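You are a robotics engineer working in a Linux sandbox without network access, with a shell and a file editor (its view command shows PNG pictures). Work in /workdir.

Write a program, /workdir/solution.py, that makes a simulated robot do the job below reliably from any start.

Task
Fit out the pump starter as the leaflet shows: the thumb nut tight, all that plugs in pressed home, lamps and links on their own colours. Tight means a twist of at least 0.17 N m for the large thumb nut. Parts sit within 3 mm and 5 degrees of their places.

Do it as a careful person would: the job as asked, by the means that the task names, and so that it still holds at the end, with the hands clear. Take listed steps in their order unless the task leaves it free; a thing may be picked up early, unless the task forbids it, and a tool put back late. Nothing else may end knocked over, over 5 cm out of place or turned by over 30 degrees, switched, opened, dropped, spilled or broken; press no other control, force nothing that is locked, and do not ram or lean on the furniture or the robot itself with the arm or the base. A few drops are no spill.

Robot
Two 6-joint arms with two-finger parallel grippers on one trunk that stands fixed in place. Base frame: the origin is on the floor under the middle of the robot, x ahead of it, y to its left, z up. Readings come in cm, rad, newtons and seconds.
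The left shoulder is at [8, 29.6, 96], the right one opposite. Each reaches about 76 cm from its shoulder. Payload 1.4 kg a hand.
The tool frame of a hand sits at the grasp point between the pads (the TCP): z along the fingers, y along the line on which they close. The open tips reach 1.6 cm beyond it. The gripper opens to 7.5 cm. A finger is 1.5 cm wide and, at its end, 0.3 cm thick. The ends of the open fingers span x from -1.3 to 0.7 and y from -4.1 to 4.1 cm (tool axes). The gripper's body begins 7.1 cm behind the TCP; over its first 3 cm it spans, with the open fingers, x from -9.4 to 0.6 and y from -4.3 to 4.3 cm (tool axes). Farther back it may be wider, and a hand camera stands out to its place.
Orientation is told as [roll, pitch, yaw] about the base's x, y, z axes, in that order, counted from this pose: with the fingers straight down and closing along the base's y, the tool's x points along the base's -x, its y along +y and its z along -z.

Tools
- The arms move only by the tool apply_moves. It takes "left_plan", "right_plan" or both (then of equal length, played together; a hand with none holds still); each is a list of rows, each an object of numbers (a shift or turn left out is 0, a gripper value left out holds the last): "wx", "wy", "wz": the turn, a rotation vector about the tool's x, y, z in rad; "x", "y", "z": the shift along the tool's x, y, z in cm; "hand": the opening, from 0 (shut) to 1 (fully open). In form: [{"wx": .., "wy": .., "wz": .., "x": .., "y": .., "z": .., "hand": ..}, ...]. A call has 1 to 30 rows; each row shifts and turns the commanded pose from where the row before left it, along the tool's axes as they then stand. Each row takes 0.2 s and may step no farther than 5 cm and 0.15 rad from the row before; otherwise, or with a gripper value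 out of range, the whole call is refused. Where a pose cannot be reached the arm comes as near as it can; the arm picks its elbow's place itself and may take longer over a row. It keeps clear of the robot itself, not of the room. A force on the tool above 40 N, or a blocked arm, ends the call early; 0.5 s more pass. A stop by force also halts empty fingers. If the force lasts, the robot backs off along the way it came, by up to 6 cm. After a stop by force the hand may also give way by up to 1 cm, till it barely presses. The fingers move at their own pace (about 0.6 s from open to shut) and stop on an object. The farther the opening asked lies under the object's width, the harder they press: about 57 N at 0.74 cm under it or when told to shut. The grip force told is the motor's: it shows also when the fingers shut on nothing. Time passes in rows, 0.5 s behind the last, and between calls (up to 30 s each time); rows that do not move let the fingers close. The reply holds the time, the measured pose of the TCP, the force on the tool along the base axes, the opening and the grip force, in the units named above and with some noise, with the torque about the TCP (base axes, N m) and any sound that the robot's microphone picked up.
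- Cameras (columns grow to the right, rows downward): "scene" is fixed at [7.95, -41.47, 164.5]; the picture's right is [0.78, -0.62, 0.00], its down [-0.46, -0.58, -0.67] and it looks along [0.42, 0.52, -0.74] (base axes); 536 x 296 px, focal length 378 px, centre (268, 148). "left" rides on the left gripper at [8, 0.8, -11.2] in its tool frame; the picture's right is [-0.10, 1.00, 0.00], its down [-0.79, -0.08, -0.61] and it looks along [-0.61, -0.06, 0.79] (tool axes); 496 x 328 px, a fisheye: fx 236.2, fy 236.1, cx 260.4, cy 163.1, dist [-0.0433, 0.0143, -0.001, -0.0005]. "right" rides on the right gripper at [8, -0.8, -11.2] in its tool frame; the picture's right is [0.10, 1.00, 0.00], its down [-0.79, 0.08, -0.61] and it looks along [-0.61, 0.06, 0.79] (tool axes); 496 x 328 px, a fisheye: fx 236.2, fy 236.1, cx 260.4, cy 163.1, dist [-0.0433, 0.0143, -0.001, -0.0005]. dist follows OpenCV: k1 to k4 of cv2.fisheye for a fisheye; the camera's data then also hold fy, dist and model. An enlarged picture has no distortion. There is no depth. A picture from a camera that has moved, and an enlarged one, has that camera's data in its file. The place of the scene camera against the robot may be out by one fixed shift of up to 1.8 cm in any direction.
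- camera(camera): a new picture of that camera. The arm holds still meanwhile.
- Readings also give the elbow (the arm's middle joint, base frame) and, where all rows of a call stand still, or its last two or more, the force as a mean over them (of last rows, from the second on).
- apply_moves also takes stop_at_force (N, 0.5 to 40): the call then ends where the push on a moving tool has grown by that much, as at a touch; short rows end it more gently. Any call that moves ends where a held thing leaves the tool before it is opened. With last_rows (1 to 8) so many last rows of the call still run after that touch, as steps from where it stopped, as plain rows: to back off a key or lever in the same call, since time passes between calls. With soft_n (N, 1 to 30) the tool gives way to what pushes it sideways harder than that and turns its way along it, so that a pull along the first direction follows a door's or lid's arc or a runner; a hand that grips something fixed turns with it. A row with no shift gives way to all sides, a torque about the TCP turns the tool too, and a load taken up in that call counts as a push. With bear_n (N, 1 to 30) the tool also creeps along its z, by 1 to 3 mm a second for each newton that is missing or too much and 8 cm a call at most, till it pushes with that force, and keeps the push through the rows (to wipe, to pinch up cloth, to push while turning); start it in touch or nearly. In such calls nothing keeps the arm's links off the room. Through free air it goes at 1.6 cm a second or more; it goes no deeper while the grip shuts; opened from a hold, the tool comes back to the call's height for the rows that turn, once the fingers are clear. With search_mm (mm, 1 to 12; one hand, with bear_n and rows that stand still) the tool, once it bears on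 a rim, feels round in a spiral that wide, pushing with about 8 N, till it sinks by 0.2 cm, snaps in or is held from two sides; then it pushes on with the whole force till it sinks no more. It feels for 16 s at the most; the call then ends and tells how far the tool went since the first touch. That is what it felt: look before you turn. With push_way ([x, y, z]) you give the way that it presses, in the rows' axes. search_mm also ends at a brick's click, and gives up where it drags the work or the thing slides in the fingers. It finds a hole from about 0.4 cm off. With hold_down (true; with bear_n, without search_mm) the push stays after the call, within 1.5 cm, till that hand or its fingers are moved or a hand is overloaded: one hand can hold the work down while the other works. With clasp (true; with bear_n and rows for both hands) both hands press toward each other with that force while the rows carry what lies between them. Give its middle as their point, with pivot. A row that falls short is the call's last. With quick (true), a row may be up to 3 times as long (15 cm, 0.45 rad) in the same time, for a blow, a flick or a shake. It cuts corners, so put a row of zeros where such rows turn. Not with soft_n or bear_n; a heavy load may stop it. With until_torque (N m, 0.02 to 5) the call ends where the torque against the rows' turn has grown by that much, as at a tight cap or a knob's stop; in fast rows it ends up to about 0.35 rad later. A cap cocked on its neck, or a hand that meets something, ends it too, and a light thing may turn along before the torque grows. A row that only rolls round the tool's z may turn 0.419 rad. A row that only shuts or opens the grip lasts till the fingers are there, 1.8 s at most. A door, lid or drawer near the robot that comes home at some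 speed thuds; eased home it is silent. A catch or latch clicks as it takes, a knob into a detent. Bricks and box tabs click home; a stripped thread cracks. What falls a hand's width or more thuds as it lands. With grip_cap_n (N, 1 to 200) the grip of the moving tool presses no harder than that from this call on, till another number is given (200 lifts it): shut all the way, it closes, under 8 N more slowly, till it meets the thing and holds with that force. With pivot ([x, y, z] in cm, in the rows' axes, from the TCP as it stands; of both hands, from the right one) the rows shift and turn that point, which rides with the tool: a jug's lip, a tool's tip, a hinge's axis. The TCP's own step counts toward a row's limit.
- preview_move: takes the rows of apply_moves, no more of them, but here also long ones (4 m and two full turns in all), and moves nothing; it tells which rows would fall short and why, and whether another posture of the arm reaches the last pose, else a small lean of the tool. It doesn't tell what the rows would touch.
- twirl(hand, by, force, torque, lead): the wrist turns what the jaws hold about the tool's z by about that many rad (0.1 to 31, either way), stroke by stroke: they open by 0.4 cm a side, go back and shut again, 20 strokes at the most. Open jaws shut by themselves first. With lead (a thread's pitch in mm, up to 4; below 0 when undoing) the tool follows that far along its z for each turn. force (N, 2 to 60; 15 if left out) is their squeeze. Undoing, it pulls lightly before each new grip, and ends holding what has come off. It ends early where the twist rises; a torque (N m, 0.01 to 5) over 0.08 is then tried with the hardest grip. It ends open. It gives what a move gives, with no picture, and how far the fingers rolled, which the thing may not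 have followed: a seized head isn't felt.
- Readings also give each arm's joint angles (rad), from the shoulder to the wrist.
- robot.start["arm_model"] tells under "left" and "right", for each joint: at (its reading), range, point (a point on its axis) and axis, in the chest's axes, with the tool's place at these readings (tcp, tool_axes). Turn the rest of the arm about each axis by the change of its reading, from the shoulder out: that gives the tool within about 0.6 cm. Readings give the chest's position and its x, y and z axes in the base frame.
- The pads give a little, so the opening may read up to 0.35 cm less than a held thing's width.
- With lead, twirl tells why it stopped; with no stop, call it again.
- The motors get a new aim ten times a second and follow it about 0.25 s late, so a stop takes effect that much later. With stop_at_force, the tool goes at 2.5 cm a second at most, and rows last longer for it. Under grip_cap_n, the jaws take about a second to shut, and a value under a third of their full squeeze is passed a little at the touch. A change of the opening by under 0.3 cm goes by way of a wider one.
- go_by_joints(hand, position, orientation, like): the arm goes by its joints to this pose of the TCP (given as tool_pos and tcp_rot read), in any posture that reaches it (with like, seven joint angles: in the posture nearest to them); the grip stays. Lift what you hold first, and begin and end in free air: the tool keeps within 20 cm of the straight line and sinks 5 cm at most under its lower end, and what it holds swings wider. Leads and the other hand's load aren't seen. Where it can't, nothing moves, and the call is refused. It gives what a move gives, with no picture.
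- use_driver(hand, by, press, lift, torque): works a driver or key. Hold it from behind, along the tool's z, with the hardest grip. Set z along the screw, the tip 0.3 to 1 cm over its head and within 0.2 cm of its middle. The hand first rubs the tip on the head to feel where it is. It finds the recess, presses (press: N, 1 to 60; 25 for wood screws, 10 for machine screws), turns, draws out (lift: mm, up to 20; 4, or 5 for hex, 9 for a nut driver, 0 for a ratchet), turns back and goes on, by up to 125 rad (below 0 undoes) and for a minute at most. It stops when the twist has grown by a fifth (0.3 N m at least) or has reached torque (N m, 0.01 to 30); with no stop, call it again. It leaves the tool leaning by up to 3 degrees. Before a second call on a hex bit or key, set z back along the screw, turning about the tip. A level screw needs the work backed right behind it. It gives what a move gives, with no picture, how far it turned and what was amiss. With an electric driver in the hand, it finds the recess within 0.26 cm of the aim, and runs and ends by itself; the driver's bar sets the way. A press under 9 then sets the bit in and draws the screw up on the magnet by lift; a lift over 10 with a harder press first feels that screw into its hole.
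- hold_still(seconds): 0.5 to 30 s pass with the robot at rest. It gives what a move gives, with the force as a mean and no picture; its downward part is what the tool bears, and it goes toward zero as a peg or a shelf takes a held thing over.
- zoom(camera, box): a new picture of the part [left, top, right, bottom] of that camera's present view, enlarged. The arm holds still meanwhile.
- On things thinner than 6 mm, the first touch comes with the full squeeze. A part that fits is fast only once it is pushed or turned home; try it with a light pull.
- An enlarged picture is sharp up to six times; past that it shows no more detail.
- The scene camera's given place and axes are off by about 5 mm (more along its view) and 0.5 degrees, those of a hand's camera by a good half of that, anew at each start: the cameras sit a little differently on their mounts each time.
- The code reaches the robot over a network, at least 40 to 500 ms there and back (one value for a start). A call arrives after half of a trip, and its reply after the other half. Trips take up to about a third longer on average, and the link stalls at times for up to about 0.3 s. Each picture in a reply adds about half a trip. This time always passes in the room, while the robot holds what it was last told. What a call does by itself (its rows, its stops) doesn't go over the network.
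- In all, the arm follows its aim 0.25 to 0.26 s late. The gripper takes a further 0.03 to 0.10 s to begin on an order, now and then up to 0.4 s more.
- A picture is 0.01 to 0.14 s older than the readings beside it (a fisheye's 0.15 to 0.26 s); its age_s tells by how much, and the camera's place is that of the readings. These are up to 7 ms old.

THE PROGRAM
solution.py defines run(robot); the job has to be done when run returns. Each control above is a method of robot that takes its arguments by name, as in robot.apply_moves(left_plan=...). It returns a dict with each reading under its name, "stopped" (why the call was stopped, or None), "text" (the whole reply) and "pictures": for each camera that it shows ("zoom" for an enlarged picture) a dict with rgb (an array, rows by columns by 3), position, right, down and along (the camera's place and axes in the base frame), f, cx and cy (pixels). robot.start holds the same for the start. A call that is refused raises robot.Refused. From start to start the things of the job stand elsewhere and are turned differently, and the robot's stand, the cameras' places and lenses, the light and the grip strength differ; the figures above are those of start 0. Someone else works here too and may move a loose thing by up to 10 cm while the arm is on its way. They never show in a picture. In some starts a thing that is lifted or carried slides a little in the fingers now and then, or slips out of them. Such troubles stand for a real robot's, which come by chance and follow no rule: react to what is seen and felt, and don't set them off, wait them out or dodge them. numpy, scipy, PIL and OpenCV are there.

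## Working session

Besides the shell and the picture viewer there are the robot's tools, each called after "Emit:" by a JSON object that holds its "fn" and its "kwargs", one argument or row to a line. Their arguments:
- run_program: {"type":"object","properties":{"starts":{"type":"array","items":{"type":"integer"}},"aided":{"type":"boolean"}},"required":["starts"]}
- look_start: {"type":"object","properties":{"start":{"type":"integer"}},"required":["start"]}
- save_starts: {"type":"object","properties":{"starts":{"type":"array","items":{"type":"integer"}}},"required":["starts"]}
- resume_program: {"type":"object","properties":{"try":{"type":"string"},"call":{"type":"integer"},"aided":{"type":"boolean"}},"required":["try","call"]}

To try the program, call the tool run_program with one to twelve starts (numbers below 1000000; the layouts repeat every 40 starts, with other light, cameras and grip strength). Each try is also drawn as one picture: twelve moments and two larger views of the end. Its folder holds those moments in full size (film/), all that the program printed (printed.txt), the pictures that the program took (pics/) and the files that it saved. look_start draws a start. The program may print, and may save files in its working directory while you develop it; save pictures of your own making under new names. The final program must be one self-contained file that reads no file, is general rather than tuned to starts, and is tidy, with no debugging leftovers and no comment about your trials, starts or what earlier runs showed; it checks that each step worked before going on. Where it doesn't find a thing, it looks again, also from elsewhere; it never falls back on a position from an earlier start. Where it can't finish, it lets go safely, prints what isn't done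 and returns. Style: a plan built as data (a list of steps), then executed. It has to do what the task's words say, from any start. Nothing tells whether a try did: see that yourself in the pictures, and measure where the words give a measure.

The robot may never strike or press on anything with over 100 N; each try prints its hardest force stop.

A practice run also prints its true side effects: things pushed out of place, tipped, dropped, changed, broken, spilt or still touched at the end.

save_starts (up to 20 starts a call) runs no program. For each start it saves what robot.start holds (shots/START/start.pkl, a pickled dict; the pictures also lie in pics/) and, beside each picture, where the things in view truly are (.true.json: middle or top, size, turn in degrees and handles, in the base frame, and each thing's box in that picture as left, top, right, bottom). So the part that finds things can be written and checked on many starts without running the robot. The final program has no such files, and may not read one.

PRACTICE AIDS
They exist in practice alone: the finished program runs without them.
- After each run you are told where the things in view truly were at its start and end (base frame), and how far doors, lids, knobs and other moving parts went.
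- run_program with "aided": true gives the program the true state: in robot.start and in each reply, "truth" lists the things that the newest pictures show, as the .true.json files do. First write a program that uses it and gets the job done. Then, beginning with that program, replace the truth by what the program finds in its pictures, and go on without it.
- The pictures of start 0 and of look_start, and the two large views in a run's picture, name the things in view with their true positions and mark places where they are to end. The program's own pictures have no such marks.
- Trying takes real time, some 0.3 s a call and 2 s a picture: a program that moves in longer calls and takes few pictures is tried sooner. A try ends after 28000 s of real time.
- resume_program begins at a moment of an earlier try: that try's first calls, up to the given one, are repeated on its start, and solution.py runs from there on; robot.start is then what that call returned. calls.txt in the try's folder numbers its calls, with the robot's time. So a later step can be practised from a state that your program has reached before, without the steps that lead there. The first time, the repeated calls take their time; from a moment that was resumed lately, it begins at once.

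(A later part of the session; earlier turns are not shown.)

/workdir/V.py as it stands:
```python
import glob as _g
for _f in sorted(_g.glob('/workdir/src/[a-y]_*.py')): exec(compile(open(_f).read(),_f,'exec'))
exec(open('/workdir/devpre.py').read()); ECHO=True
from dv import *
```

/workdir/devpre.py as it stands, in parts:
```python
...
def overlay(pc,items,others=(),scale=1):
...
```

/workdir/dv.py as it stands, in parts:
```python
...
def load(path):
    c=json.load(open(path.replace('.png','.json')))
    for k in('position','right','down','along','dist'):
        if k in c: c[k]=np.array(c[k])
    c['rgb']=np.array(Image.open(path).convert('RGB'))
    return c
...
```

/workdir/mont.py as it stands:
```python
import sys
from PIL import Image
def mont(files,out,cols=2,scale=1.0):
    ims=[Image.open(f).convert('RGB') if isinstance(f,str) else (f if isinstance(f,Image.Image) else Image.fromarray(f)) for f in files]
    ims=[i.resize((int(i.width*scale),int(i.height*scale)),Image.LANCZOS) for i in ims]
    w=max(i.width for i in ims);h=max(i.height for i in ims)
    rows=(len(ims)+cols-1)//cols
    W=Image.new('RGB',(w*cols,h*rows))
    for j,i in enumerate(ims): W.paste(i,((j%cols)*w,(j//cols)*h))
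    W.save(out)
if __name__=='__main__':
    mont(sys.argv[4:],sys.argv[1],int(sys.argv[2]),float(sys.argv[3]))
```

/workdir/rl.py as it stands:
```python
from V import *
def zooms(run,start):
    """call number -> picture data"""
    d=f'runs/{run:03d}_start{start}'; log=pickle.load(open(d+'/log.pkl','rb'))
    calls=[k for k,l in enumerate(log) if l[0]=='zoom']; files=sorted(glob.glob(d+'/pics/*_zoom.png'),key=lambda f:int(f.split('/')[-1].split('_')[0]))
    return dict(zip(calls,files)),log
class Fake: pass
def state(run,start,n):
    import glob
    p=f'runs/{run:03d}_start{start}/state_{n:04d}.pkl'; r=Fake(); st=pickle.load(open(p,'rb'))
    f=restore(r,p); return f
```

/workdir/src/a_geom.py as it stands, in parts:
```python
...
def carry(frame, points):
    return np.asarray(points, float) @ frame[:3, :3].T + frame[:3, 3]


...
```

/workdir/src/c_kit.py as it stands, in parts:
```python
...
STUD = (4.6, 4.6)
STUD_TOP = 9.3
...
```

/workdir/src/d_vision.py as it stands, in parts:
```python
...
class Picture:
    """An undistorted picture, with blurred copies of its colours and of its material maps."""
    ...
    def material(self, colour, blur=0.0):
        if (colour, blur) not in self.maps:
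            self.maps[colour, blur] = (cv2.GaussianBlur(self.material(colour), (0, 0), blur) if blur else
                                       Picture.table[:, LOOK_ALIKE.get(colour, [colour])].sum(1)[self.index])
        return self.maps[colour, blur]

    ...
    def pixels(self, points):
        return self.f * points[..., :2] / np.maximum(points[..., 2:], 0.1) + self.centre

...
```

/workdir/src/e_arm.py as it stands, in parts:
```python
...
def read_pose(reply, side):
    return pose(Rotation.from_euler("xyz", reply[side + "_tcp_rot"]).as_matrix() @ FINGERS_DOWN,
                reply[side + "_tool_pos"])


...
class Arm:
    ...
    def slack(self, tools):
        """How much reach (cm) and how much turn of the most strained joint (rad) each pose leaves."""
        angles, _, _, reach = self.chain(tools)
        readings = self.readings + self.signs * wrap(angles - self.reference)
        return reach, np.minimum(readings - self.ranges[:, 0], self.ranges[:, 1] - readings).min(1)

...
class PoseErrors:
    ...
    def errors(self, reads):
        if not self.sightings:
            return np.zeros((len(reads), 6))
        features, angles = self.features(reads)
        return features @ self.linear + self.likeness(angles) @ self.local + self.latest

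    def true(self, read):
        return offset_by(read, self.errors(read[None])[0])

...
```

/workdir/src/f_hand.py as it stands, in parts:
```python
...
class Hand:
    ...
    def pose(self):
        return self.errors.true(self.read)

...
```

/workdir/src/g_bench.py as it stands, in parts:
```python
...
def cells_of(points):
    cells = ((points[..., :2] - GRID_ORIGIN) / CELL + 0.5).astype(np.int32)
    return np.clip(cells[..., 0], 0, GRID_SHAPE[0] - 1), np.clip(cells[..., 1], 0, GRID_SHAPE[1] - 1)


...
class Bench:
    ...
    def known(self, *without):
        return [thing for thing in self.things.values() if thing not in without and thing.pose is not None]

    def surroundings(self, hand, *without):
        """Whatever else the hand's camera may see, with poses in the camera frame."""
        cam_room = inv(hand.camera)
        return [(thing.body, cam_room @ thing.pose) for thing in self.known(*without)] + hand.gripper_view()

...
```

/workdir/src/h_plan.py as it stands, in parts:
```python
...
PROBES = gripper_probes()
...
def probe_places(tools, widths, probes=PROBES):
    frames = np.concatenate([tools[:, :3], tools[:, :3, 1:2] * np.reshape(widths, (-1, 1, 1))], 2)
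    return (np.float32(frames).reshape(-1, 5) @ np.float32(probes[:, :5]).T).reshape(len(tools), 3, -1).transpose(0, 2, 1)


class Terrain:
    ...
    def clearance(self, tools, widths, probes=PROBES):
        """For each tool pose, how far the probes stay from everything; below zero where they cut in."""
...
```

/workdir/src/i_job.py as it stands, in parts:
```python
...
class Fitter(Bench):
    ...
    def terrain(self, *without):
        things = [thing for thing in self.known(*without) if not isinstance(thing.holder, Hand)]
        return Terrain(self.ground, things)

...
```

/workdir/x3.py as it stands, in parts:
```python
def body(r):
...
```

```bash
cd /workdir; ./L 20 42 | sed -n '/confirm start cap/,$p' | grep -v "path\|CHECK" | cut -c1-150 | head -60; echo; ./L 20 45 | sed -n '/confirm start cap/,/first stroke/p' | grep -v "path\|CHECK" | cut -c1-150 | head -90
```

```text
[117] confirm start capacitor .53 26 [.035 -.026 . .019 .016 .004]
[117] taking strap 10.944 right 14 [66.657 -9.817 76.772 -1.088 2.051 .507]
[122] track right board .83 138 [-.968 .612 .481 .012 .014 .01]
[122] track right strap rest .85 127 [.069 -.082 .119 -.002 .007 -.002]
[122] track right fuse block .76 28 [.003 .013 .188 .011 .001 .006]
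[122] track right thumb nut 1.0 23 [.191 .047 -.078 .001 .001 .]
[122] locate strap .85 83 [.059 .087 .013 -.003 .001 -.004]
[122] taking strap 10.83 right 14 [66.778 -9.742 76.772 -1.082 2.053 .505]
[128] track right strap rest .78 135 [-.03 -.023 -.045 -.005 .013 .001]
[128] locate strap .97 155 [.076 .048 -.072 .009 .001 -.]
[130] settled [.008 .066 .088 .003 -. .004]
[131] closed 2.06 2.2 52.6 [.051 .001 .051 .001 -.004 -.001]
[136] lifted [-.002 -.009 2.837 .002 -.006 -.002]
[138] grip strap [.96] 221 [-.06 .053 .203 .005 -.017 .001]
[138] placing 11 8.225 14
[141] track right board .93 336 [.019 -.007 .035 .013 -.004 -.003]
[141] grip strap [.85] 87 [-.005 -.002 -.003 .001 -.001 -.]
[144] track right board .92 295 [.009 .047 -.001 .004 -.004 -.001]
[145] grip strap [.89] 209 [-.011 -.011 .029 .002 . .004]
[147] lined up [.055 .077 .424 .001 . -.003]
[149] lowered [-.012 -.002 -.091 -.002 .003 -.003]
[150] press 2 [.039 .026 -.114 .001 -.003 -.003] [2.1 2.8 3.5] [-.1, .13, -.05]
[157] taking strap 5.63 left 14 [57.085 11.53 77.087 -.723 2.68 -.665]
[162] track left board .9 340 [.023 -.257 .201 -.003 .001 -.001]
[162] track left strap rest .92 22 [.185 .26 .027 -.004 -.007 -.001]
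[162] locate strap .84 71 [.036 .055 .011 -.002 -. -.006]
[162] taking strap 5.792 left 14 [57.123 11.588 77.087 -.715 2.683 -.666]
[169] track left board .74 440 [-.062 .016 -.15 .003 .007 .001]
[169] locate strap .91 128 [.223 -.265 .01 -.004 .005 -.008]
[171] settled [.536 -.043 1.03 -.019 -.012 .003]
[172] closed .0 2.205 41.1 [-.045 .137 -.829 .016 .002 .004]
[172] TROUBLE strap the fingers did not close on it
[174] taking strap 5.821 left 14 [57.349 11.326 77.087 -.705 2.687 -.668]
[178] track left board .72 285 [.139 .197 .165 -.001 -.001 .005]
[178] track left strap rest .97 28 [.101 .075 .128 -.01 -.011 .006]
[178] locate strap .29 26 [-.059 .094 -.007 . -. -.008]
[178] taking strap 5.863 left 14 [57.349 11.326 77.087 -.705 2.687 -.668]
[184] track left board .67 416 [.04 .116 -.009 . .002 .003]
[184] locate strap .32 56 [.004 .001 -.007 -.001 .001 .005]
[184] TROUBLE strap it is not where it was
[186] taking strap 5.871 left 14 [57.349 11.326 77.087 -.705 2.687 -.668]
[190] track left board .72 271 [-.014 .013 .039 -.002 -.001 -.001]
[190] track left strap rest .96 25 [-.102 -.007 .109 -.008 -.009 -.005]
[190] locate strap .28 24 [-.025 .201 -.005 -.001 .001 .025]
[190] taking strap 5.85 left 14 [57.349 11.326 77.087 -.705 2.687 -.668]
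[196] track left board .68 422 [.021 .018 -.02 . .001 .001]
[196] locate strap .35 61 [-.184 .202 -.005 -.001 -.002 .032]
[196] TROUBLE strap it is not where it was
[198] taking strap 5.857 left 14 [57.349 11.326 77.087 -.705 2.687 -.668]
[202] track left board .71 273 [-.047 -.04 .059 -. -.001 -.001]
[202] track left strap rest .96 25 [-.056 .021 .112 -.009 -.008 -.003]
[202] locate strap .28 24 [-.005 .025 -.004 -. .001 -.007]
[202] taking strap 5.838 left 14 [57.349 11.326 77.087 -.705 2.687 -.668]
[209] track left board .68 416 [.013 .019 .016 -. .001 .001]
[209] locate strap .33 59 [-.252 .204 -.015 . -.003 .016]
[209] TROUBLE strap it is not where it was

[149] confirm start capacitor .52 32 [-.056 .023 .697 -.025 -.035 .]
[149] taking strap 12.139 right 18 [66.267 -15.841 77.354 -1.129 1.94 .588]
[154] track right strap rest .83 115 [.111 .745 .34 -.005 .016 -.001]
[154] track right board .78 100 [-.097 .442 .179 .005 .017 .01]
[154] track right fuse block .74 35 [.002 .007 .203 .005 . .002]
[154] locate strap .95 89 [.096 -.137 -.046 -.005 .001 -.007]
[154] taking strap 12.16 right 18 [66.521 -15.367 76.88 -1.409 1.774 .36]
[161] track right strap rest .79 198 [.105 -.13 -.167 -.025 -.022 .003]
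[161] locate strap .88 145 [-.024 .23 -.068 -.004 .005 .004]
[173] settled [.072 .052 .039 .004 -.006 .003]
[174] closed 2.15 2.28 58.7 [-.048 -.069 -.092 -.004 .004 -.003]
[179] lifted [-.154 -.167 2.427 -.01 .014 -.009]
[181] grip strap [.95] 103 [-.037 -.065 .046 .009 .004 .011]
[181] placing 14 7.886 18
[184] track right board .88 295 [-.223 .48 .031 .01 .01 .002]
[184] grip strap [.96] 45 [.006 -.001 -.005 -. .001 .]
[190] track right board .86 261 [.004 .062 .009 .007 .009 .001]
[191] grip strap [.87] 93 [-.007 .001 .01 -.001 -.001 .001]
[193] lined up [.09 .049 .36 -.001 .002 .001]
[197] lowered [.09 .152 -.101 . .003 .003]
[198] press 2 [.095 .123 -.114 .003 -.002 .002] [-4.4 -1.3 3.7] [-.14, -.03, -.03]
[204] taking strap 4.208 left 18 [54.542 6.315 77.811 1.926 1.735 .074]
[209] track left board .84 301 [-.189 -.267 -.153 -.004 -.002 -.002]
[209] locate strap .99 83 [-.016 .113 -.001 -.002 -.001 .]
[209] taking strap 4.563 left 18 [54.449 6.252 77.773 1.926 1.791 .327]
[215] track left board .9 462 [-.075 .05 .023 . .005 .001]
[215] locate strap .93 166 [.003 .023 .022 .002 -.002 .004]
[226] settled [.056 .037 .096 .002 -. .002]
[227] closed 2.08 2.205 59.3 [-.002 -.069 -.031 -.003 .002 -.002]
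[234] lifted [.015 -.155 2.982 -.009 -.005 -.001]
[236] grip strap [.94] 247 [.234 .102 .021 -.014 .006 .001]
[236] placing 0 .732 18
[239] track left board .86 233 [.187 .217 .096 -. .001 .004]
[239] grip strap [.77] 86 [-.003 -.001 .003 . -. -.]
[243] track left board .87 223 [.039 .088 .024 . .004 .002]
[244] grip strap [.86] 223 [.005 -.001 .004 .002 . -.002]
[251] lined up [-.039 -.066 1.366 -.002 .005 -.01]
[252] lowered [-.048 -.075 1.318 . .009 -.006]
[253] press 1.5 [-.029 -.086 1.358 . .009 -.004] [8.6 -3.5 .3] [.05, .19, -.09]
[254] press 3 [-.069 -.104 1.257 -.002 .009 -.004] [5.3 -3.1 .5] [.02, .08, -.08]
[255] press 5 [-.082 -.084 1.188 -.001 .011 -.004] [4.3 -2.9 3.7] [.01, .11, -.06]
[256] press 7.5 [-.138 -.121 1.069 -.001 .014 -.005] [4.6 -1.8 6.9] [.05, .12, -.06]
[257] press 10 [-.27 -.106 .892 -.002 .021 -.001] [.2 -.7 8.] [.06, .06, .04]
[260] track left board .87 222 [.001 .077 .087 . .003 .006]
[260] grip strap [.26 .34 .38] 23 [-.001 . -. -. -. -.]
[260] at [-.049 -.139 1.284 -.001 .013 .001]
[274] track left board .82 248 [.059 -.062 .111 -.001 -.003 .004]
[275] grip strap [.21 .29 .6] 75 [1.403 -.034 .612 .005 .822 -.003]
[281] lined up [.137 -.053 1.912 -.003 -.005 -.003]
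[283] lowered [-.11 -.027 1.267 .001 .007 -.003]
[284] press 1.5 [-.049 .003 1.065 . .008 -.] [-3.6 .2 2.] [.06, -.05, -.02]
[285] press 3 [-.028 .035 .978 .002 .004 -.001] [-1.1 .4 4.3] [.11, -.02, .04]
[286] press 5 [.027 -.03 .899 -.001 -.002 -.001] [1.9 -.3 6.4] [.16, .0, .11]
[287] press 7.5 [-.056 .005 .73 .002 .001 -.004] [-2.2 -.6 8.5] [.24, -.14, .04]
[288] press 10 [-.151 .076 .547 .005 .007 -.002] [-.4 .6 10.9] [.23, -.13, .03]
[291] track left board .84 179 [-.069 .099 -.128 -.004 . .002]
[291] grip strap [.45 .76] 45 [.153 -.016 -.221 .007 .11 -.006]
[291] at [.156 -.089 1.235 .09 -.008 .038]
[302] track left board .79 169 [.085 .055 .033 -.002 -.003 .001]
[303] grip strap [.55 .86] 109 [.388 .014 .397 .017 .028 .003]
[312] lined up [-.037 .006 1.847 -.002 .008 .]
[318] lowered [.027 -.11 1.357 -.004 .006 .]
[319] press 1.5 [.144 .056 1.403 -. .003 .007] [3.9 .2 .6] [.02, .02, -.04]
[320] press 3 [.161 .096 1.125 .005 -.005 .011] [5.6 -.7 1.6] [.05, -.05, -.08]
[321] press 5 [.129 .131 1.01 .011 -.003 .01] [5.6 -.5 2.1] [.01, -.05, -.09]
[322] press 7.5 [.164 .242 .791 .014 -.007 .013] [3. -1.3 5.4] [.02, -.13, -.08]
[323] press 10 [.158 .34 .547 .024 -.002 .018] [.8 -1.3 7.6] [.09, -.18, -.07]
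[326] track left board .8 172 [-.011 .014 .081 -.003 -.003 .001]
[326] grip strap [.21 .85] 47 [.32 -.064 .046 .006 .026 -.015]
[326] at [.366 .473 .776 .039 -.003 .029]
[332] track left board .69 213 [.03 -.11 .07 -.003 -.005 -.001]
[332] confirm strap .85 55 [-.309 .009 -.159 .085 .009 .005]
[332] taking thumb nut 3.429 left 1 [54.135 -13.594 76.054 1.311 1.947 -.611]
[336] track left strap rest 1.0 44 [-.117 .02 .048 -.012 -.014 -.013]
[336] track left thumb nut .88 22 [.104 -.11 .049 -.003 .001 -.]
[336] taking thumb nut 3.471 left 1 [54.233 -13.695 76.054 1.311 1.947 -.611]
[341] track left thumb nut .63 44 [.04 .032 -.07 -.016 -.002 .]
[348] settled [-.025 -.039 -.046 -.001 .007 -.006]
[349] closed 2.27 2.38 59.0 [.051 .028 .009 . -.001 .002]
[354] lifted [-.065 .06 2.636 .006 .004 .002]
[356] grip thumb nut [.39 .49 .48] 47 [-.05 -.061 .089 .005 .032 -.002]
[356] placing 0 1.161 1
[360] track left board .55 204 [.074 .16 -.36 -.015 -.041 -.]
[360] grip thumb nut [.64 .66 .86] 32 [-.162 -.038 .227 .001 -.002 .002]
[360] first stroke 1.199 10
```

```bash
cd /workdir; ./L 20 45 | sed -n '/confirm run cap/,/confirm start cap/p' | grep -v "path\|CHECK" | cut -c1-150 | tail -22; cd runs/020_start45; python ../../mont.py ../../v/a.png 4 0.6 fit_0149_confirm.jpg fit_0244_grip.jpg fit_0260_board.jpg fit_0275_grip.jpg fit_0291_board.jpg fit_0326_board.jpg fit_0332_confirm.jpg fit_0360_board.jpg; cd ../020_start42;  python ../../mont.py ../../v/b.png 3 0.7 fit_0162_strap.jpg fit_0169_strap.jpg fit_0178_strap.jpg
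```

```text
[108] lifted [-.786 -.023 1.663 -. .031 .002]
[110] grip start capacitor [.74] 97 [.058 .052 -.033 . .002 -.001]
[110] placing 0 .833 1
[113] track left board .87 192 [-.053 .021 -.005 -.001 . .]
[113] grip start capacitor [.3 .63 .8] 32 [.472 -.018 .318 .002 .15 -.]
[113] placing 0 .836 1
[116] track left board .82 204 [-.049 -.099 .121 -.001 -.005 -.001]
[116] grip start capacitor [.7 .8] 33 [-.077 .06 .031 -.006 .025 .006]
[120] track left board .84 206 [.026 .054 .036 .001 -.007 .]
[121] grip start capacitor [.33 .47 .42] 50 [.009 -.074 -.087 .007 .008 -.001]
[133] lined up [.136 -.051 2.257 -.001 -.003 -.002]
[136] lowered [-.058 -.076 1.602 -. .007 -.009]
[137] press 1.5 [-.051 -.078 1.48 .004 .004 -.007] [-2.5 .1 .1] [-.07, -.11, -.02]
[138] press 3 [-.09 .198 1.31 .006 .005 -.002] [.8 .2 .7] [.0, -.06, .01]
[139] press 5 [-.054 .114 .717 .006 .005 .001] [2.9 -1.2 1.8] [-.02, -.12, -.04]
[140] press 7.5 [-.059 .192 .266 .008 .004 -.003] [1.3 -1.2 3.8] [-.07, -.11, -.04]
[141] press 10 [-.159 .184 .034 .009 .007 -.001] [-2.2 . 9.1] [.02, -.04, -.09]
[144] track left board .87 213 [.007 .192 -.117 .002 -.01 .007]
[144] grip start capacitor [.76] 29 [-.025 -.009 .123 .001 -.045 -.001]
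[144] at [.273 -.049 .544 -.019 -.048 -.008]
[149] track left board .73 216 [.018 .022 .045 . .002 .001]
[149] confirm start capacitor .52 32 [-.056 .023 .697 -.025 -.035 .]
```

View /workdir/v/a.png

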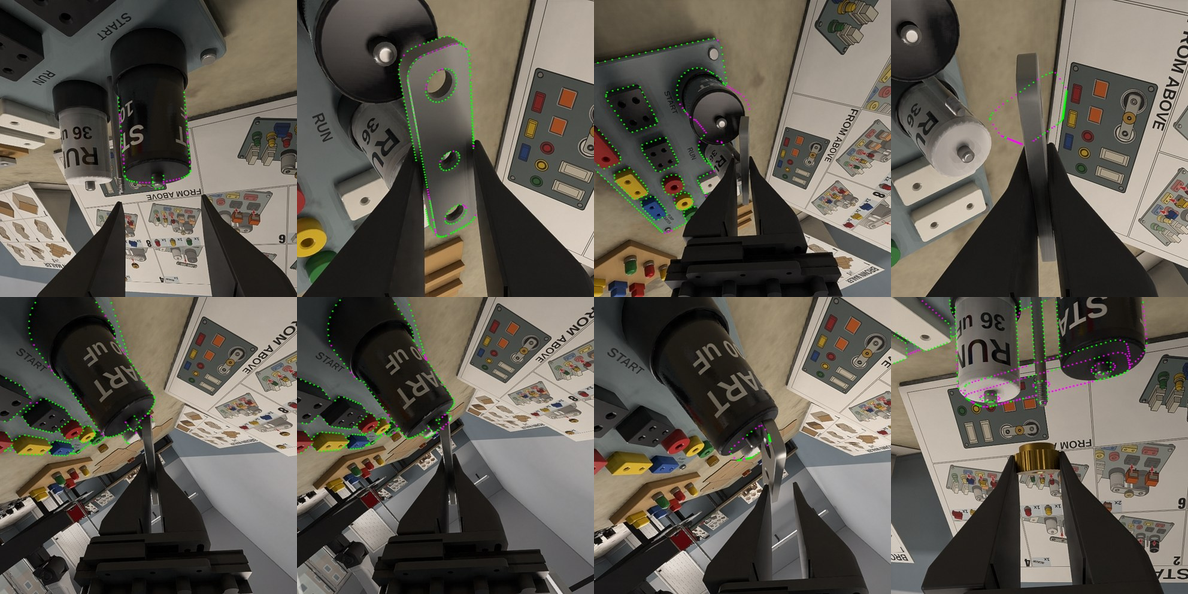

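View /workdir/v/b.png

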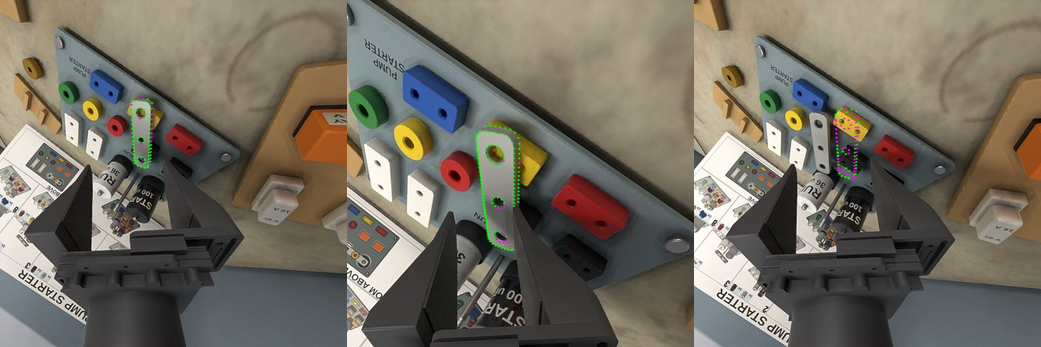

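```bash
cd /workdir; ls runs/020_start42/state*; cat > t1.py <<'EOF'
from rl import *
f=state(20,42,172); log=pickle.load(open('runs/020_start42/log.pkl','rb')); h=f.hands['left']
p=f.things['strap']
for k in range(162,173):
    r=log[k][2]
    if log[k][0]=='apply_moves':
        T=h.errors.true(read_pose(r,'left')); print(k,T[:3,3],r['left_force'],r['left_width'],[round(sum(row.get(c,0) for row in log[k][1]['left_plan']),2) for c in 'xyz'])
T=h.errors.true(read_pose(log[171][2],'left')); w=log[171][2]['left_width']
print(T, h.arm.slack(T[None]), log[171][2]['left_joint angles'], log[171][2]['left_elbow'])
for n,pt in (('stud',carry(f.board.pose,(*STUD,STUD_TOP))),('startterm',carry(f.board.pose,(4.6,7.8,8.49))),('runterm',carry(f.board.pose,(4.6,1.4,8.49))),('strap',p.pose[:3,3])): print(n,carry(inv(T),pt))
ter=f.terrain(p); P=probe_places(T[None],[w])[0]; ab=P[:,2]-ter.layers[cells_of(P)][:,3]; o=np.argsort(ab)[:6]; print(np.c_[PROBES[o,:3],ab[o],P[o]]); print(ter.clearance(T[None],w))
for t in f.known():
    if t.holder is None: print(t.name,t.local[:3,3])
EOF
OMP_NUM_THREADS=1 python t1.py
```

```text
runs/020_start42/state_0052.pkl
runs/020_start42/state_0076.pkl
runs/020_start42/state_0096.pkl
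runs/020_start42/state_0117.pkl
runs/020_start42/state_0138.pkl
runs/020_start42/state_0157.pkl
runs/020_start42/state_0172.pkl
runs/020_start42/state_0184.pkl
runs/020_start42/state_0196.pkl
runs/020_start42/state_0209.pkl
163 [57.207 12.083 82.288] [-0.5, 0.5, 0.8] 3.61 [0, 0, 0]
164 [57.229 11.636 79.222] [-5.2, 0.8, -0.2] 3.61 [0.6, 1.2, 2.86]
165 [57.587 11.43  78.951] [-1.6, 1.5, 3.5] 3.59 [0.2, 0.55, 0.98]
166 [57.704 11.406 78.871] [-6.2, 1.5, 5.6] 3.59 [0.36, 0.81, 0.78]
167 [57.734 11.317 78.864] [-1.4, 1.2, 5.9] 3.58 [0.42, 0.83, 0.69]
170 [57.894 11.272 78.16 ] [-4.8, 2.8, 11.3] 3.57 [0.38, 0.89, 1.28]
171 [57.884 11.282 78.117] [-3.6, 3.0, 12.6] 3.58 [0.45, 0.67, 0.7]
172 [57.839 11.419 77.288] [-2.8, 3.5, 10.7] 0.0 [0, 0, 0]
[[-0.837 -0.386  0.388 57.884]
 [-0.526  0.763 -0.377 11.282]
 [-0.15  -0.519 -0.841 78.117]
 [ 0.     0.     0.     1.   ]] (array([6.889]), array([1.072])) [0.218, 1.023, 0.0, 1.206, 0.463, 1.265, 0.817] [30.09, 24.93, 109.76]
stud [-8.488 -3.537 -1.876]
startterm [-10.016  -0.662  -2.415]
runterm [-6.716 -5.572  0.026]
strap [0.629 0.951 1.855]
[[ 0.48   0.05   1.51  -0.149 57.358 11.864 75.819]
 [ 0.48   0.05   1.51  -0.149 57.358 11.864 75.819]
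 [-0.55   0.25   1.51  -0.098 58.143 12.558 75.87 ]
 [-0.55   0.25   1.51  -0.098 58.143 12.558 75.87 ]
 [-0.55   0.05   1.51   0.006 58.221 12.406 75.974]
 [ 0.174  0.049  1.333  0.047 57.546 12.091 76.015]]
[-0.098]
board [61.084  9.098 73.508]
fuse block [49.688 26.431 73.508]
lamp block [ 50.583 -14.757  73.508]
strap rest [67.506 -8.668 73.508]
thumb nut [60.077 -7.461 73.508]
```

```bash
cd /workdir; for s in 41 43 46 48; do ./L 20 $s | sed -n '/confirm start cap/,/confirm strap/p' | grep "closed\|confirm\|\] at\|lined\|settled" | cut -c1-100; echo; done; cd runs/020_start45; python ../../mont.py ../../v/a.png 3 0.9 fit_0149_board.jpg fit_0239_board.jpg fit_0243_board.jpg
```

```text
[511] confirm start capacitor .51 29 [-.004 -.046 .391 -.01 .04 .]
[523] settled [.011 -.017 -.007 -.003 -.001 .007]
[524] closed 2.09 2.2 50.8 [.06 -.006 -.022 .001 -.003 -.001]
[544] lined up [.017 .034 .292 -.002 . .002]
[572] settled [.044 -.058 .099 -.004 -.001 -.003]
[573] closed 2.09 2.247 51.0 [-.155 .042 -.115 -.001 .009 -.003]
[590] lined up [.104 -.042 1.843 .003 .003 .002]
[599] at [.011 .014 .067 -. .006 -.008]
[607] confirm strap .79 121 [.01 .022 .058 .001 -.009 -.009]

[134] confirm start capacitor .54 25 [.026 -.019 -.515 .023 .01 .003]
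[147] settled [.007 .03 -.055 -.003 .001 -.002]
[148] closed 2.08 2.2 51.8 [.011 .03 .03 .001 -.002 .004]
[165] lined up [.112 .051 .254 -.004 .003 .001]
[187] settled [-.067 .019 -.078 -.004 .004 -.004]
[188] closed 2.15 2.273 52.0 [.112 -.073 .053 -.005 -.003 .004]
[209] lined up [.022 .014 1.648 -.001 .004 .001]
[215] at [-.01 .032 .096 .007 -.001 -.006]
[221] confirm strap .85 132 [-.008 .065 .093 .005 -.006 -.005]

[179] confirm start capacitor .56 27 [.001 -.011 .037 .003 .001 .]
[194] settled [-.063 -.077 -.083 -.001 -. .001]
[195] closed 2.13 2.2 58.9 [.011 .02 .109 -. -. -.]
[221] lined up [-.054 -.011 .327 -.005 .006 -.001]
[244] settled [.032 -.045 .041 -.001 -.001 .003]
[245] closed 2.15 2.247 59.4 [-.01 -. -.05 . . -.]
[270] lined up [.049 -.024 1.744 . .002 .004]
[280] at [-.052 .099 .145 -.001 -.012 -.006]
[285] confirm strap .82 128 [-.013 -.01 .018 -.003 -.006 -.01]

[125] confirm start capacitor .35 16 [.014 -.002 -.511 .005 .003 .002]
[148] settled [.212 .067 .13 .001 -.01 .001]
[149] closed 2.16 2.273 51.0 [-.201 -.051 -.127 . .007 -.005]
[177] lined up [-.01 .012 .388 -.001 .004 -.001]
[205] settled [.085 .008 .044 .001 -.001 -.002]
[206] closed 2.15 2.273 50.9 [-.112 .033 -.08 .003 .005 .001]
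[221] lined up [.058 -.068 1.688 .001 -. -.001]
[227] at [.038 .045 .467 .004 .007 -.]
[234] confirm strap .84 140 [-.025 .086 .111 .006 .002 .005]
```

View /workdir/v/a.png

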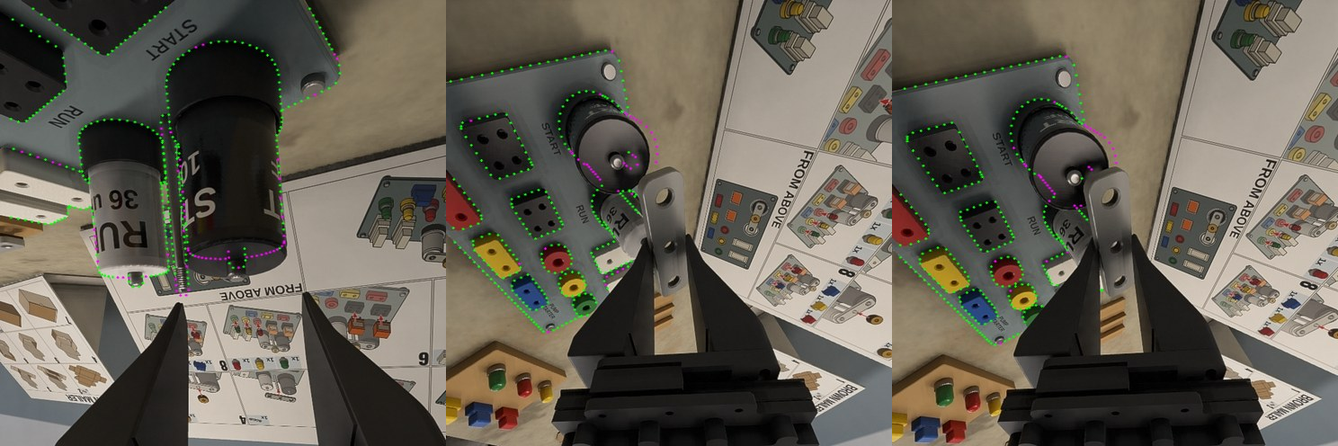

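```bash
cd /workdir; cat > t2.py <<'EOF'
from rl import *
import re
def cases(run,starts,pat):
    for s in starts:
        for l in open(f'runs/{run:03d}_start{s}/lines.txt'):
            m=re.match(r'\[(\d+) \d+s\] '+pat,l)
            if m: yield s,int(m[1]),l
def pic_at(run,s,n,h):
    z,log=zooms(run,s); d=dict(log[n][2]['pictures']['zoom']); d['rgb']=np.ascontiguousarray(cv2.imread(z[n])[...,::-1]); return Picture(d,h.gain)
def crop(pc,im,T,body,size=220,m=1.0):
    px=pc.pixels(carry(T,np.concatenate([s.points for s in body.solids]))); c=(px.min(0)+px.max(0))/2; r=np.ptp(px,axis=0).max()/2*1.25*m
    return cv2.warpAffine(im,np.array([[size/2/r,0,size/2-c[0]*size/2/r],[0,size/2/r,size/2-c[1]*size/2/r]]),(size,size),flags=cv2.INTER_CUBIC)
def sheet(ims,cols,path='v/a.png'):
    ims=ims+[0*ims[0]]*(-len(ims)%cols); cv2.imwrite(path,np.vstack([np.hstack(ims[k:k+cols]) for k in range(0,len(ims),cols)])[...,::-1])
if __name__=='__main__':
  ims=[]
  for name in ('start','run'):
    for s,n,l in cases(20,(40,41,42,43,44,45,46,48),f'confirm {name} cap'):
        f=state(20,s,n); h=f.hands['left']; p=f.things[name+' capacitor']; pc=pic_at(20,s,n,h); T=inv(h.camera)@p.pose
        ims.append(crop(pc,overlay(pc,[(p.body,T)],f.surroundings(h,p)) if s in(45,43) else pc.rgb,T,p.body,300)); print(s,l.strip()[:90])
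  sheet(ims,4)
EOF
OMP_NUM_THREADS=1 python t2.py
```

```text
40 [133 355s] confirm start capacitor 0.31 17 [-0.042  0.003 -0.263  0.003 -0.005  0.   ]
41 [511 896s] confirm start capacitor 0.51 29 [-0.004 -0.046  0.391 -0.01   0.04   0.   ]
42 [117 311s] confirm start capacitor 0.53 26 [ 0.035 -0.026  0.     0.019  0.016  0.004]
43 [134 320s] confirm start capacitor 0.54 25 [ 0.026 -0.019 -0.515  0.023  0.01   0.003]Traceback (most recent call last):
  File "/workdir/t2.py", line 19, in <module>
    f=state(20,s,n); h=f.hands['left']; p=f.things[name+' capacitor']; pc=pic_at(20,s,n,h); T=inv(h.camera)@p.pose
                                                                          ~~~~~~^^^^^^^^^^
  File "/workdir/t2.py", line 9, in pic_at
    z,log=zooms(run,s); d=dict(log[n][2]['pictures']['zoom']); d['rgb']=np.ascontiguousarray(cv2.imread(z[n])[...,::-1]); return Picture(d,h.gain)
          ~~~~~^^^^^^^
  File "/workdir/rl.py", line 4, in zooms
    d=f'runs/{run:03d}_start{start}'; log=pickle.load(open(d+'/log.pkl','rb'))
                                                      ~~~~^^^^^^^^^^^^^^^^^^^
FileNotFoundError: [Errno 2] No such file or directory: 'runs/020_start44/log.pkl'
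```

View /workdir/v/a.png

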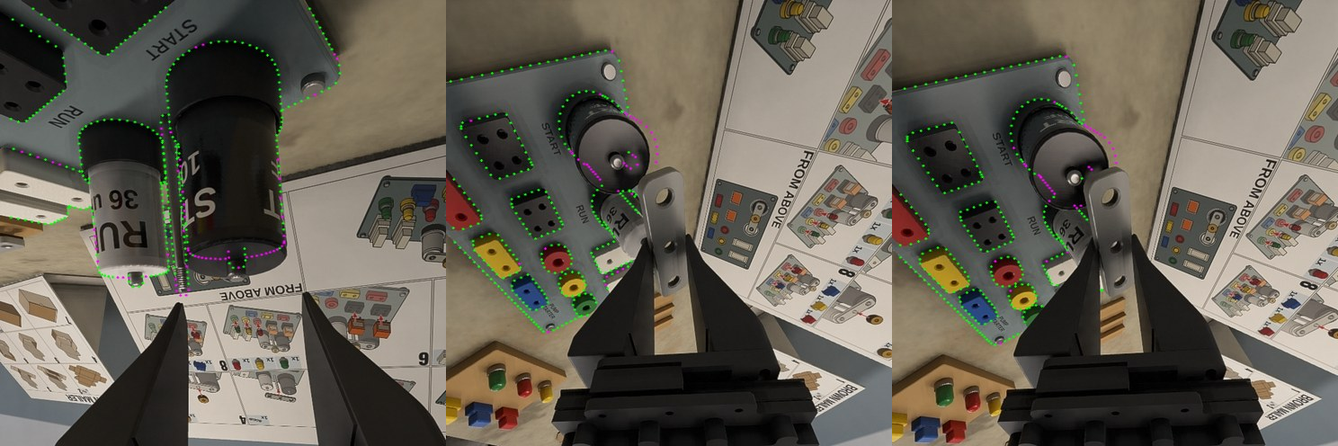

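```bash
cd /workdir; sed -i 's/(40,41,42,43,44,45,46,48)/(40,41,42,43,45,46,48)/' t2.py; OMP_NUM_THREADS=1 python t2.py | tail -9
```

```text
46 [179 365s] confirm start capacitor 0.56 27 [ 0.001 -0.011  0.037  0.003  0.001  0.   ]
48 [125 305s] confirm start capacitor 0.35 16 [ 0.014 -0.002 -0.511  0.005  0.003  0.002]
40 [87 274s] confirm run capacitor 0.71 35 [-0.023  0.059  0.039 -0.021 -0.006 -0.   ]
41 [131 330s] confirm run capacitor 0.78 53 [-0.03  -0.037  0.051  0.015 -0.017  0.   ]
42 [76 239s] confirm run capacitor 0.88 42 [ 0.007 -0.001  0.043 -0.007 -0.001  0.   ]
43 [83 243s] confirm run capacitor 0.8 39 [-0.002  0.012  0.033 -0.012  0.    -0.001]
45 [90 259s] confirm run capacitor 0.79 37 [-0.019 -0.008  0.044 -0.     0.008 -0.   ]
46 [91 255s] confirm run capacitor 0.81 42 [ 0.004  0.026  0.04  -0.011  0.002 -0.003]
48 [76 227s] confirm run capacitor 0.84 41 [-0.007 -0.009  0.066 -0.007 -0.001  0.   ]
```

View /workdir/v/a.png

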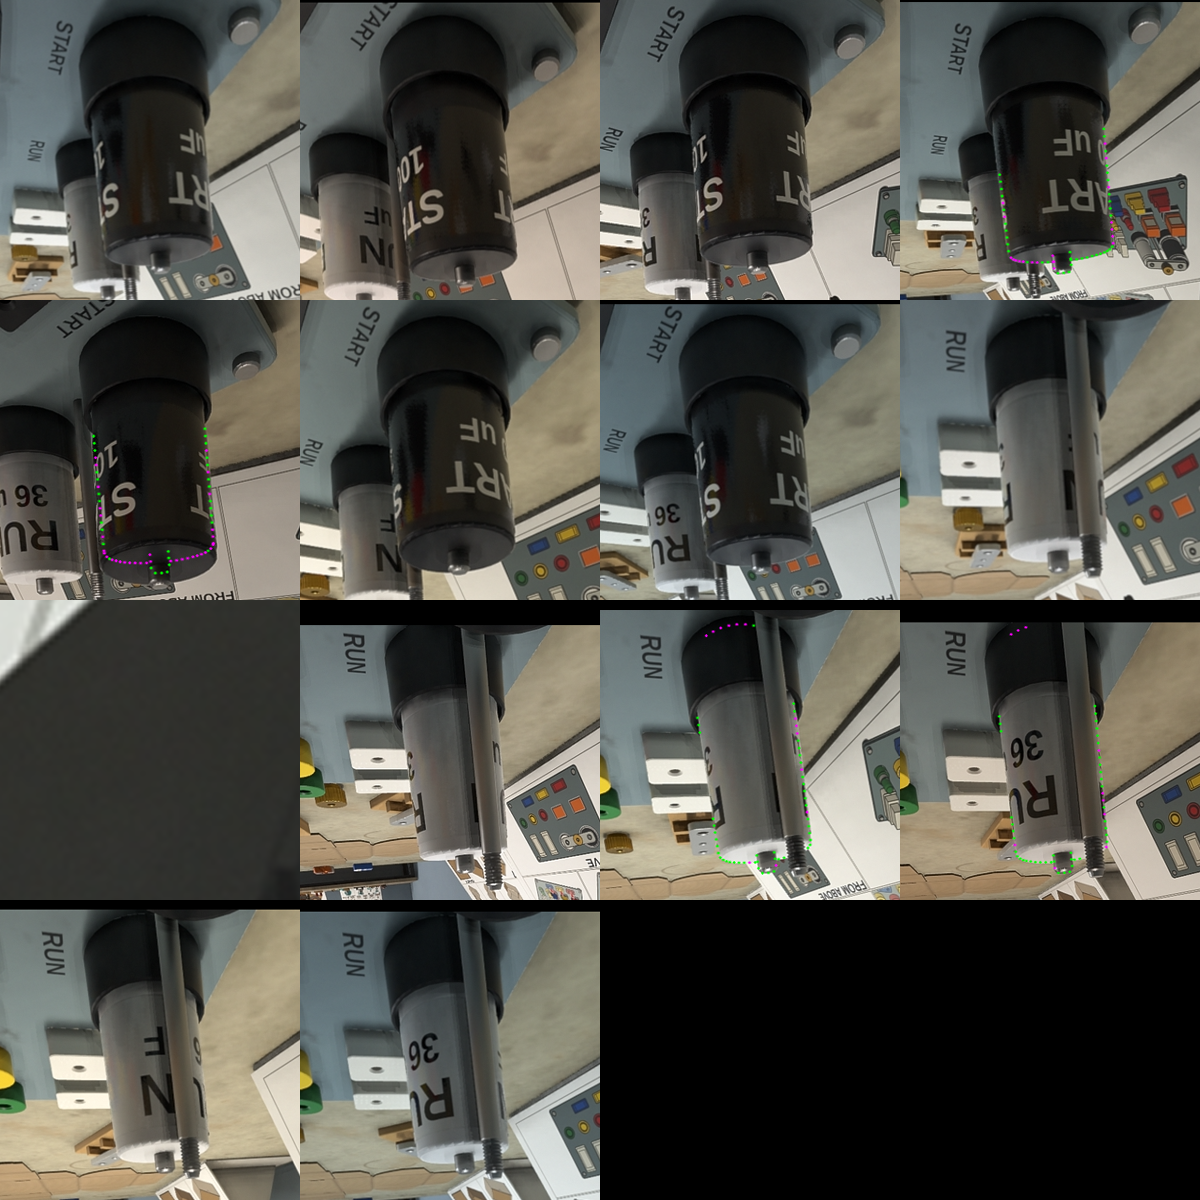

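```bash
cd /workdir; cat src/a_mat.py; ls *.py | tr '\n' ' '; cat > t3.py <<'EOF'
from t2 import *
ims=[]
for s,n,l in cases(20,(40,42,43,46,48),f'confirm start cap'):
    f=state(20,s,n); h=f.hands['left']; p=f.things['start capacitor']; pc=pic_at(20,s,n,h); T=inv(h.camera)@p.pose
    ims.append(crop(pc,overlay(pc,[(p.body,T)],f.surroundings(h,p)),T,p.body,260))
    ims.append(crop(pc,(np.dstack([pc.material(WHITE),pc.material(BLACK),pc.material(PLATE)])*255).astype(np.uint8),T,p.body,260))
sheet(ims[::2]+ims[1::2],5)
EOF
OMP_NUM_THREADS=1 python t3.py
```

```text
# ---------------------------------------------------------------- materials

MATERIALS = RED, YELLOW, GREEN, BLUE, ORANGE, BLACK, WHITE, PLATE, WOOD, BRASS, GLARE, TABLE = range(12)
SHINY = -2
LOOK_ALIKE = {WHITE: [WHITE, GLARE], YELLOW: [YELLOW, BRASS], BRASS: [BRASS, YELLOW, WOOD, GLARE]}
TABLE_RGB = np.array([160.0, 148.0, 120.0])
# Each material's shades once the table is balanced to TABLE_RGB: a share, the mean of colour_features
# and the upper triangle of a whitening matrix.
SHADES = {
    RED: [(0.1, 1.31, -0.20, 3.69, 3.7, -4.5, 4.2, 11.4, 2.2, 4.3),
          (0.9, 1.11, -0.08, 4.15, 8.9, 2.9, 0.4, 20.5, -4.2, 3.6)],
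    YELLOW: [(0.1, 0.25, -1.55, 4.22, 13.7, 13.7, 13.6, 4.2, -1.5, 4.2),
             (0.9, 0.18, -1.24, 4.64, 28.4, 7.5, 5.6, 7.2, -1.1, 3.6)],
    GREEN: [(0.1, -0.55, -0.71, 3.78, 3.9, -4.1, -3.9, 13.6, -3.5, 4.0),
            (0.9, -0.59, -0.55, 4.28, 18.6, -9.6, -7.3, 20.7, 8.6, 3.5)],
    BLUE: [(0.1, -0.57, 0.86, 3.34, 8.0, -0.2, -0.1, 8.4, 9.1, 5.0),
           (1.0, -0.43, 0.51, 4.34, 15.7, 9.0, -3.1, 26.6, -2.7, 3.7)],
    ORANGE: [(0.2, 0.66, -0.93, 4.20, 8.1, 20.5, -1.6, 10.3, -2.1, 4.8),
             (0.8, 0.62, -0.76, 4.47, 29.6, 14.8, -1.9, 13.8, -3.9, 4.7)],
    BLACK: [(0.8, -0.03, -0.01, 3.63, 18.4, 3.5, -8.2, 26.1, 2.5, 3.0),
            (0.2, 0.04, -0.08, 3.79, 19.2, 11.2, 6.2, 15.5, -3.3, 4.2)],
    WHITE: [(0.1, 0.13, -0.15, 4.79, 14.5, 11.0, -0.8, 21.9, -4.8, 4.8),
            (0.3, 0.02, -0.05, 4.60, 30.0, 5.0, 0.0, 26.0, 0.0, 3.5),
            (1.0, 0.03, -0.07, 5.25, 29.2, 6.0, 2.8, 24.3, -4.8, 3.4)],
    PLATE: [(0.1, 0.01, -0.00, 4.26, 24.1, -8.2, 6.8, 25.3, -0.2, 6.0),
            (1.0, -0.08, -0.02, 4.79, 33.3, 3.8, 3.3, 28.7, 0.6, 4.0)],
    WOOD: [(0.1, 0.25, -0.41, 4.26, 28.1, 4.0, -3.5, 21.4, -3.9, 3.7),
           (1.0, 0.24, -0.40, 4.74, 32.4, -1.0, 8.2, 26.8, 2.5, 3.9)],
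    BRASS: [(0.4, 0.32, -1.02, 4.15, 25.1, 8.1, 11.8, 12.0, -0.1, 4.2),
            (0.6, 0.25, -0.80, 4.51, 27.2, 18.1, 3.8, 11.9, -2.8, 5.5)],
    TABLE: [(0.1, 0.07, -0.19, 4.03, 28.8, 6.9, -0.7, 26.0, -3.5, 3.0),
            (1.0, 0.07, -0.19, 4.89, 34.8, 5.4, -0.6, 29.9, 2.6, 3.9)],
}


V.py build.py bundle.py colfit.py devlib.py devpre.py dv.py e1.py ed.py fingfit.py kin.py models.py mont.py plot.py replay.py rl.py solution.py t1.py t2.py t3.py t4.py t5.py t6.py t7.py t_arm.py t_block.py t_err.py t_find.py t_log.py t_mem.py t_off.py t_plan.py t_plan2.py t_plan3.py t_plan4.py t_plan5.py t_stiff.py t_stiff2.py t_strap.py t_tab.py x0.py x1.py x2.py x3.py 
```

View /workdir/v/a.png

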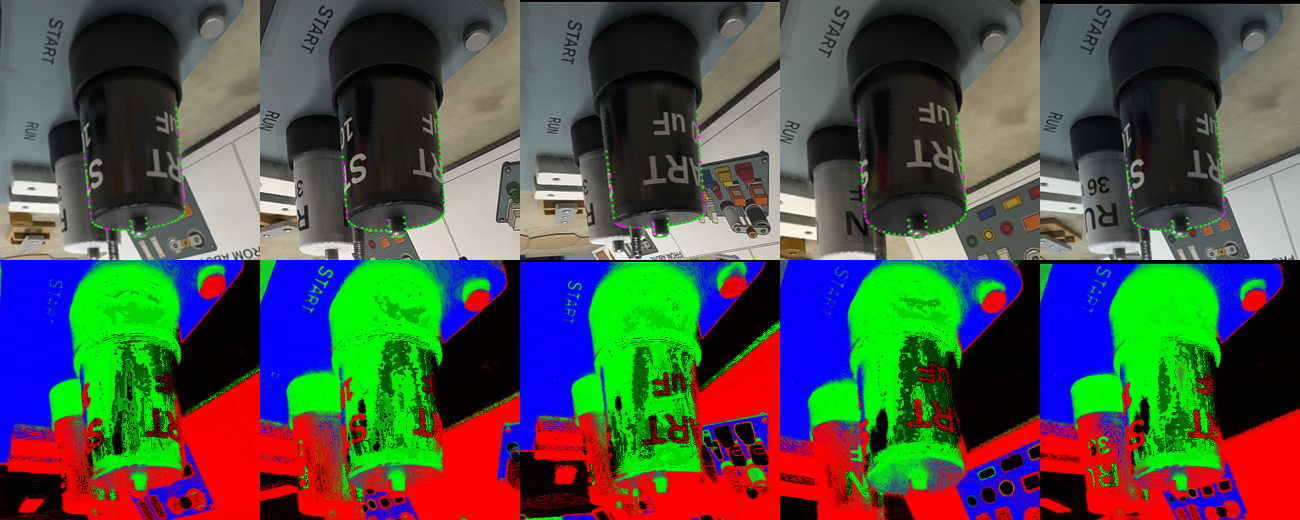

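```bash
cd /workdir; ./L 20 41 | sed -n '/confirm run cap/,/confirm start cap/p' | grep -v "path\|CHECK\|track\|lowered" | sed -E 's/\] \[[^]]*\] \[[^]]*\]$/]/' | cut -c1-110 | awk 'NR<42 || NR>108' ; cat > t4.py <<'EOF'
from t2 import *
ims=[]
for s in (41,45,46,40):
    c=[n for _,n,l in cases(20,(s,),'grip start cap')]
    for n in c[:4]+c[-1:]: ims.append(cv2.resize(cv2.imread(f'runs/020_start{s}/fit_{n:04d}_grip.jpg')[...,::-1],(270,270),interpolation=cv2.INTER_AREA))
    print(s,c[:4],c[-1])
sheet(ims,5)
EOF
python t4.py
```

```text
[131] confirm run capacitor .78 53 [-.03 -.037 .051 .015 -.017 .]
[131] taking start capacitor 1.75 left 1 [61.076 26.648 78.621 -.17 2.264 .079]
[136] taking start capacitor 1.746 left 1 [61.066 26.755 78.621 -.169 2.264 .079]
[145] settled [.012 .015 -.024 .002 .001 .004]
[146] closed 3.91 4.0 51.1 [.133 -.039 .106 -.001 -.005 -.004]
[152] lifted [-.178 .046 2.764 . -.001 -.002]
[154] grip start capacitor [.73] 95 [.169 .081 -.209 -.006 .017 .008]
[154] placing 0 1.057 1
[157] grip start capacitor [.56 .82] 37 [-.332 .008 .385 -.001 -.086 .002]
[157] placing 0 1.843 1
[160] grip start capacitor [.78] 36 [-.019 .002 .025 -. -.002 .001]
[166] grip start capacitor [.57 .64 .73] 49 [.015 -.001 -.045 .001 .003 -.002]
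[168] lined up [.103 .056 2.015 . -.002 -.]
[174] press 1.5 [.117 -.117 1.659 -.002 -.002 .003]
[175] press 3 [.102 -.064 1.619 -.002 -.002 .003]
[176] press 5 [.007 -.09 1.541 -. -.003 .003]
[177] press 7.5 [-.03 -.009 1.449 .004 .004 .]
[178] press 10 [-.04 -.006 1.382 .004 .003 .004]
[181] grip start capacitor [.79] 27 [-.009 -.001 .005 . -.001 -.]
[181] at [.197 -.229 1.633 -.002 -.006 -.001]
[192] grip start capacitor [.51 .64 .68] 58 [-.225 -.112 .217 .009 -.01 -.003]
[200] lined up [.123 .019 1.96 .002 -.001 -.002]
[206] press 1.5 [.123 -.13 1.712 -.006 -.011 .001]
[207] press 3 [.006 -.02 1.665 -.001 -.006 .004]
[208] press 5 [-.048 .109 1.633 .001 -.004 .006]
[209] press 7.5 [-.109 .13 1.552 .004 -.005 .005]
[210] press 10 [-.163 .2 1.508 .008 -.003 .006]
[213] grip start capacitor [.67 .69 .88] 29 [.352 .034 -.328 -.003 .115 .003]
[213] at [-.159 .273 1.762 .095 .047 .01]
[222] grip start capacitor [.67 .66 .68] 60 [-.149 -.024 .124 .001 -.009 .001]
[226] lined up [.02 -.065 2.168 -.003 .002 .001]
[231] press 1.5 [.066 .035 1.804 -.001 .003 .002]
[232] press 3 [.011 .041 1.796 -.001 .002 .002]
[233] press 5 [-.025 .076 1.744 .002 .002 .002]
[234] press 7.5 [-.085 .119 1.635 .003 .002 .004]
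[235] press 10 [-.125 .166 1.571 .004 .004 .003]
[238] grip start capacitor [.78] 28 [.006 .003 .003 -. . -.]
[238] at [-.024 .159 1.881 . -.006 -.002]
[248] grip start capacitor [.59 .6 .59] 61 [-.009 -.002 -.01 -. -. .]
[251] lined up [.091 .051 2.027 .001 -.002 .002]
[255] press 1.5 [.207 -.029 1.847 -.002 -.003 -.001]
[469] press 5 [.156 -.049 1.645 -.002 -.008 .002]
[470] press 7.5 [.15 .072 1.564 -. -.006 .002]
[471] press 10 [.067 .018 1.473 .002 -.005 .002]
[474] grip start capacitor [.63 .68 .8] 32 [-.621 .058 .681 -.003 -.176 .005]
[474] at [1.074 -.662 1.823 -.125 -.149 -.]
[483] grip start capacitor [.51 .67 .66] 87 [.126 .011 -.277 .015 .061 -.004]
[494] lined up [.01 .039 1.961 .004 .002 -.001]
[498] press 1.5 [-.046 .051 1.603 -.003 .006 -.002]
[499] press 3 [-.106 .016 1.515 -.004 .007 -.]
[500] press 5 [-.157 -.041 1.4 -.012 .009 .001]
[501] press 7.5 [-.224 -.015 .411 -.013 .011 -.]
[502] press 10 [-.296 .026 .312 -.012 .013 .002]
[505] grip start capacitor [.66 .68 .84] 26 [.717 -.057 -.56 .003 .142 -.006]
[505] at [-.567 .402 .34 .07 .108 .]
[511] confirm start capacitor .51 29 [-.004 -.046 .391 -.01 .04 .]
41 [154, 157, 160, 166] 505
45 [110, 113, 116, 121] 144
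46 [121, 124, 128, 133] 172
40 [107, 110, 115, 127] 127
```

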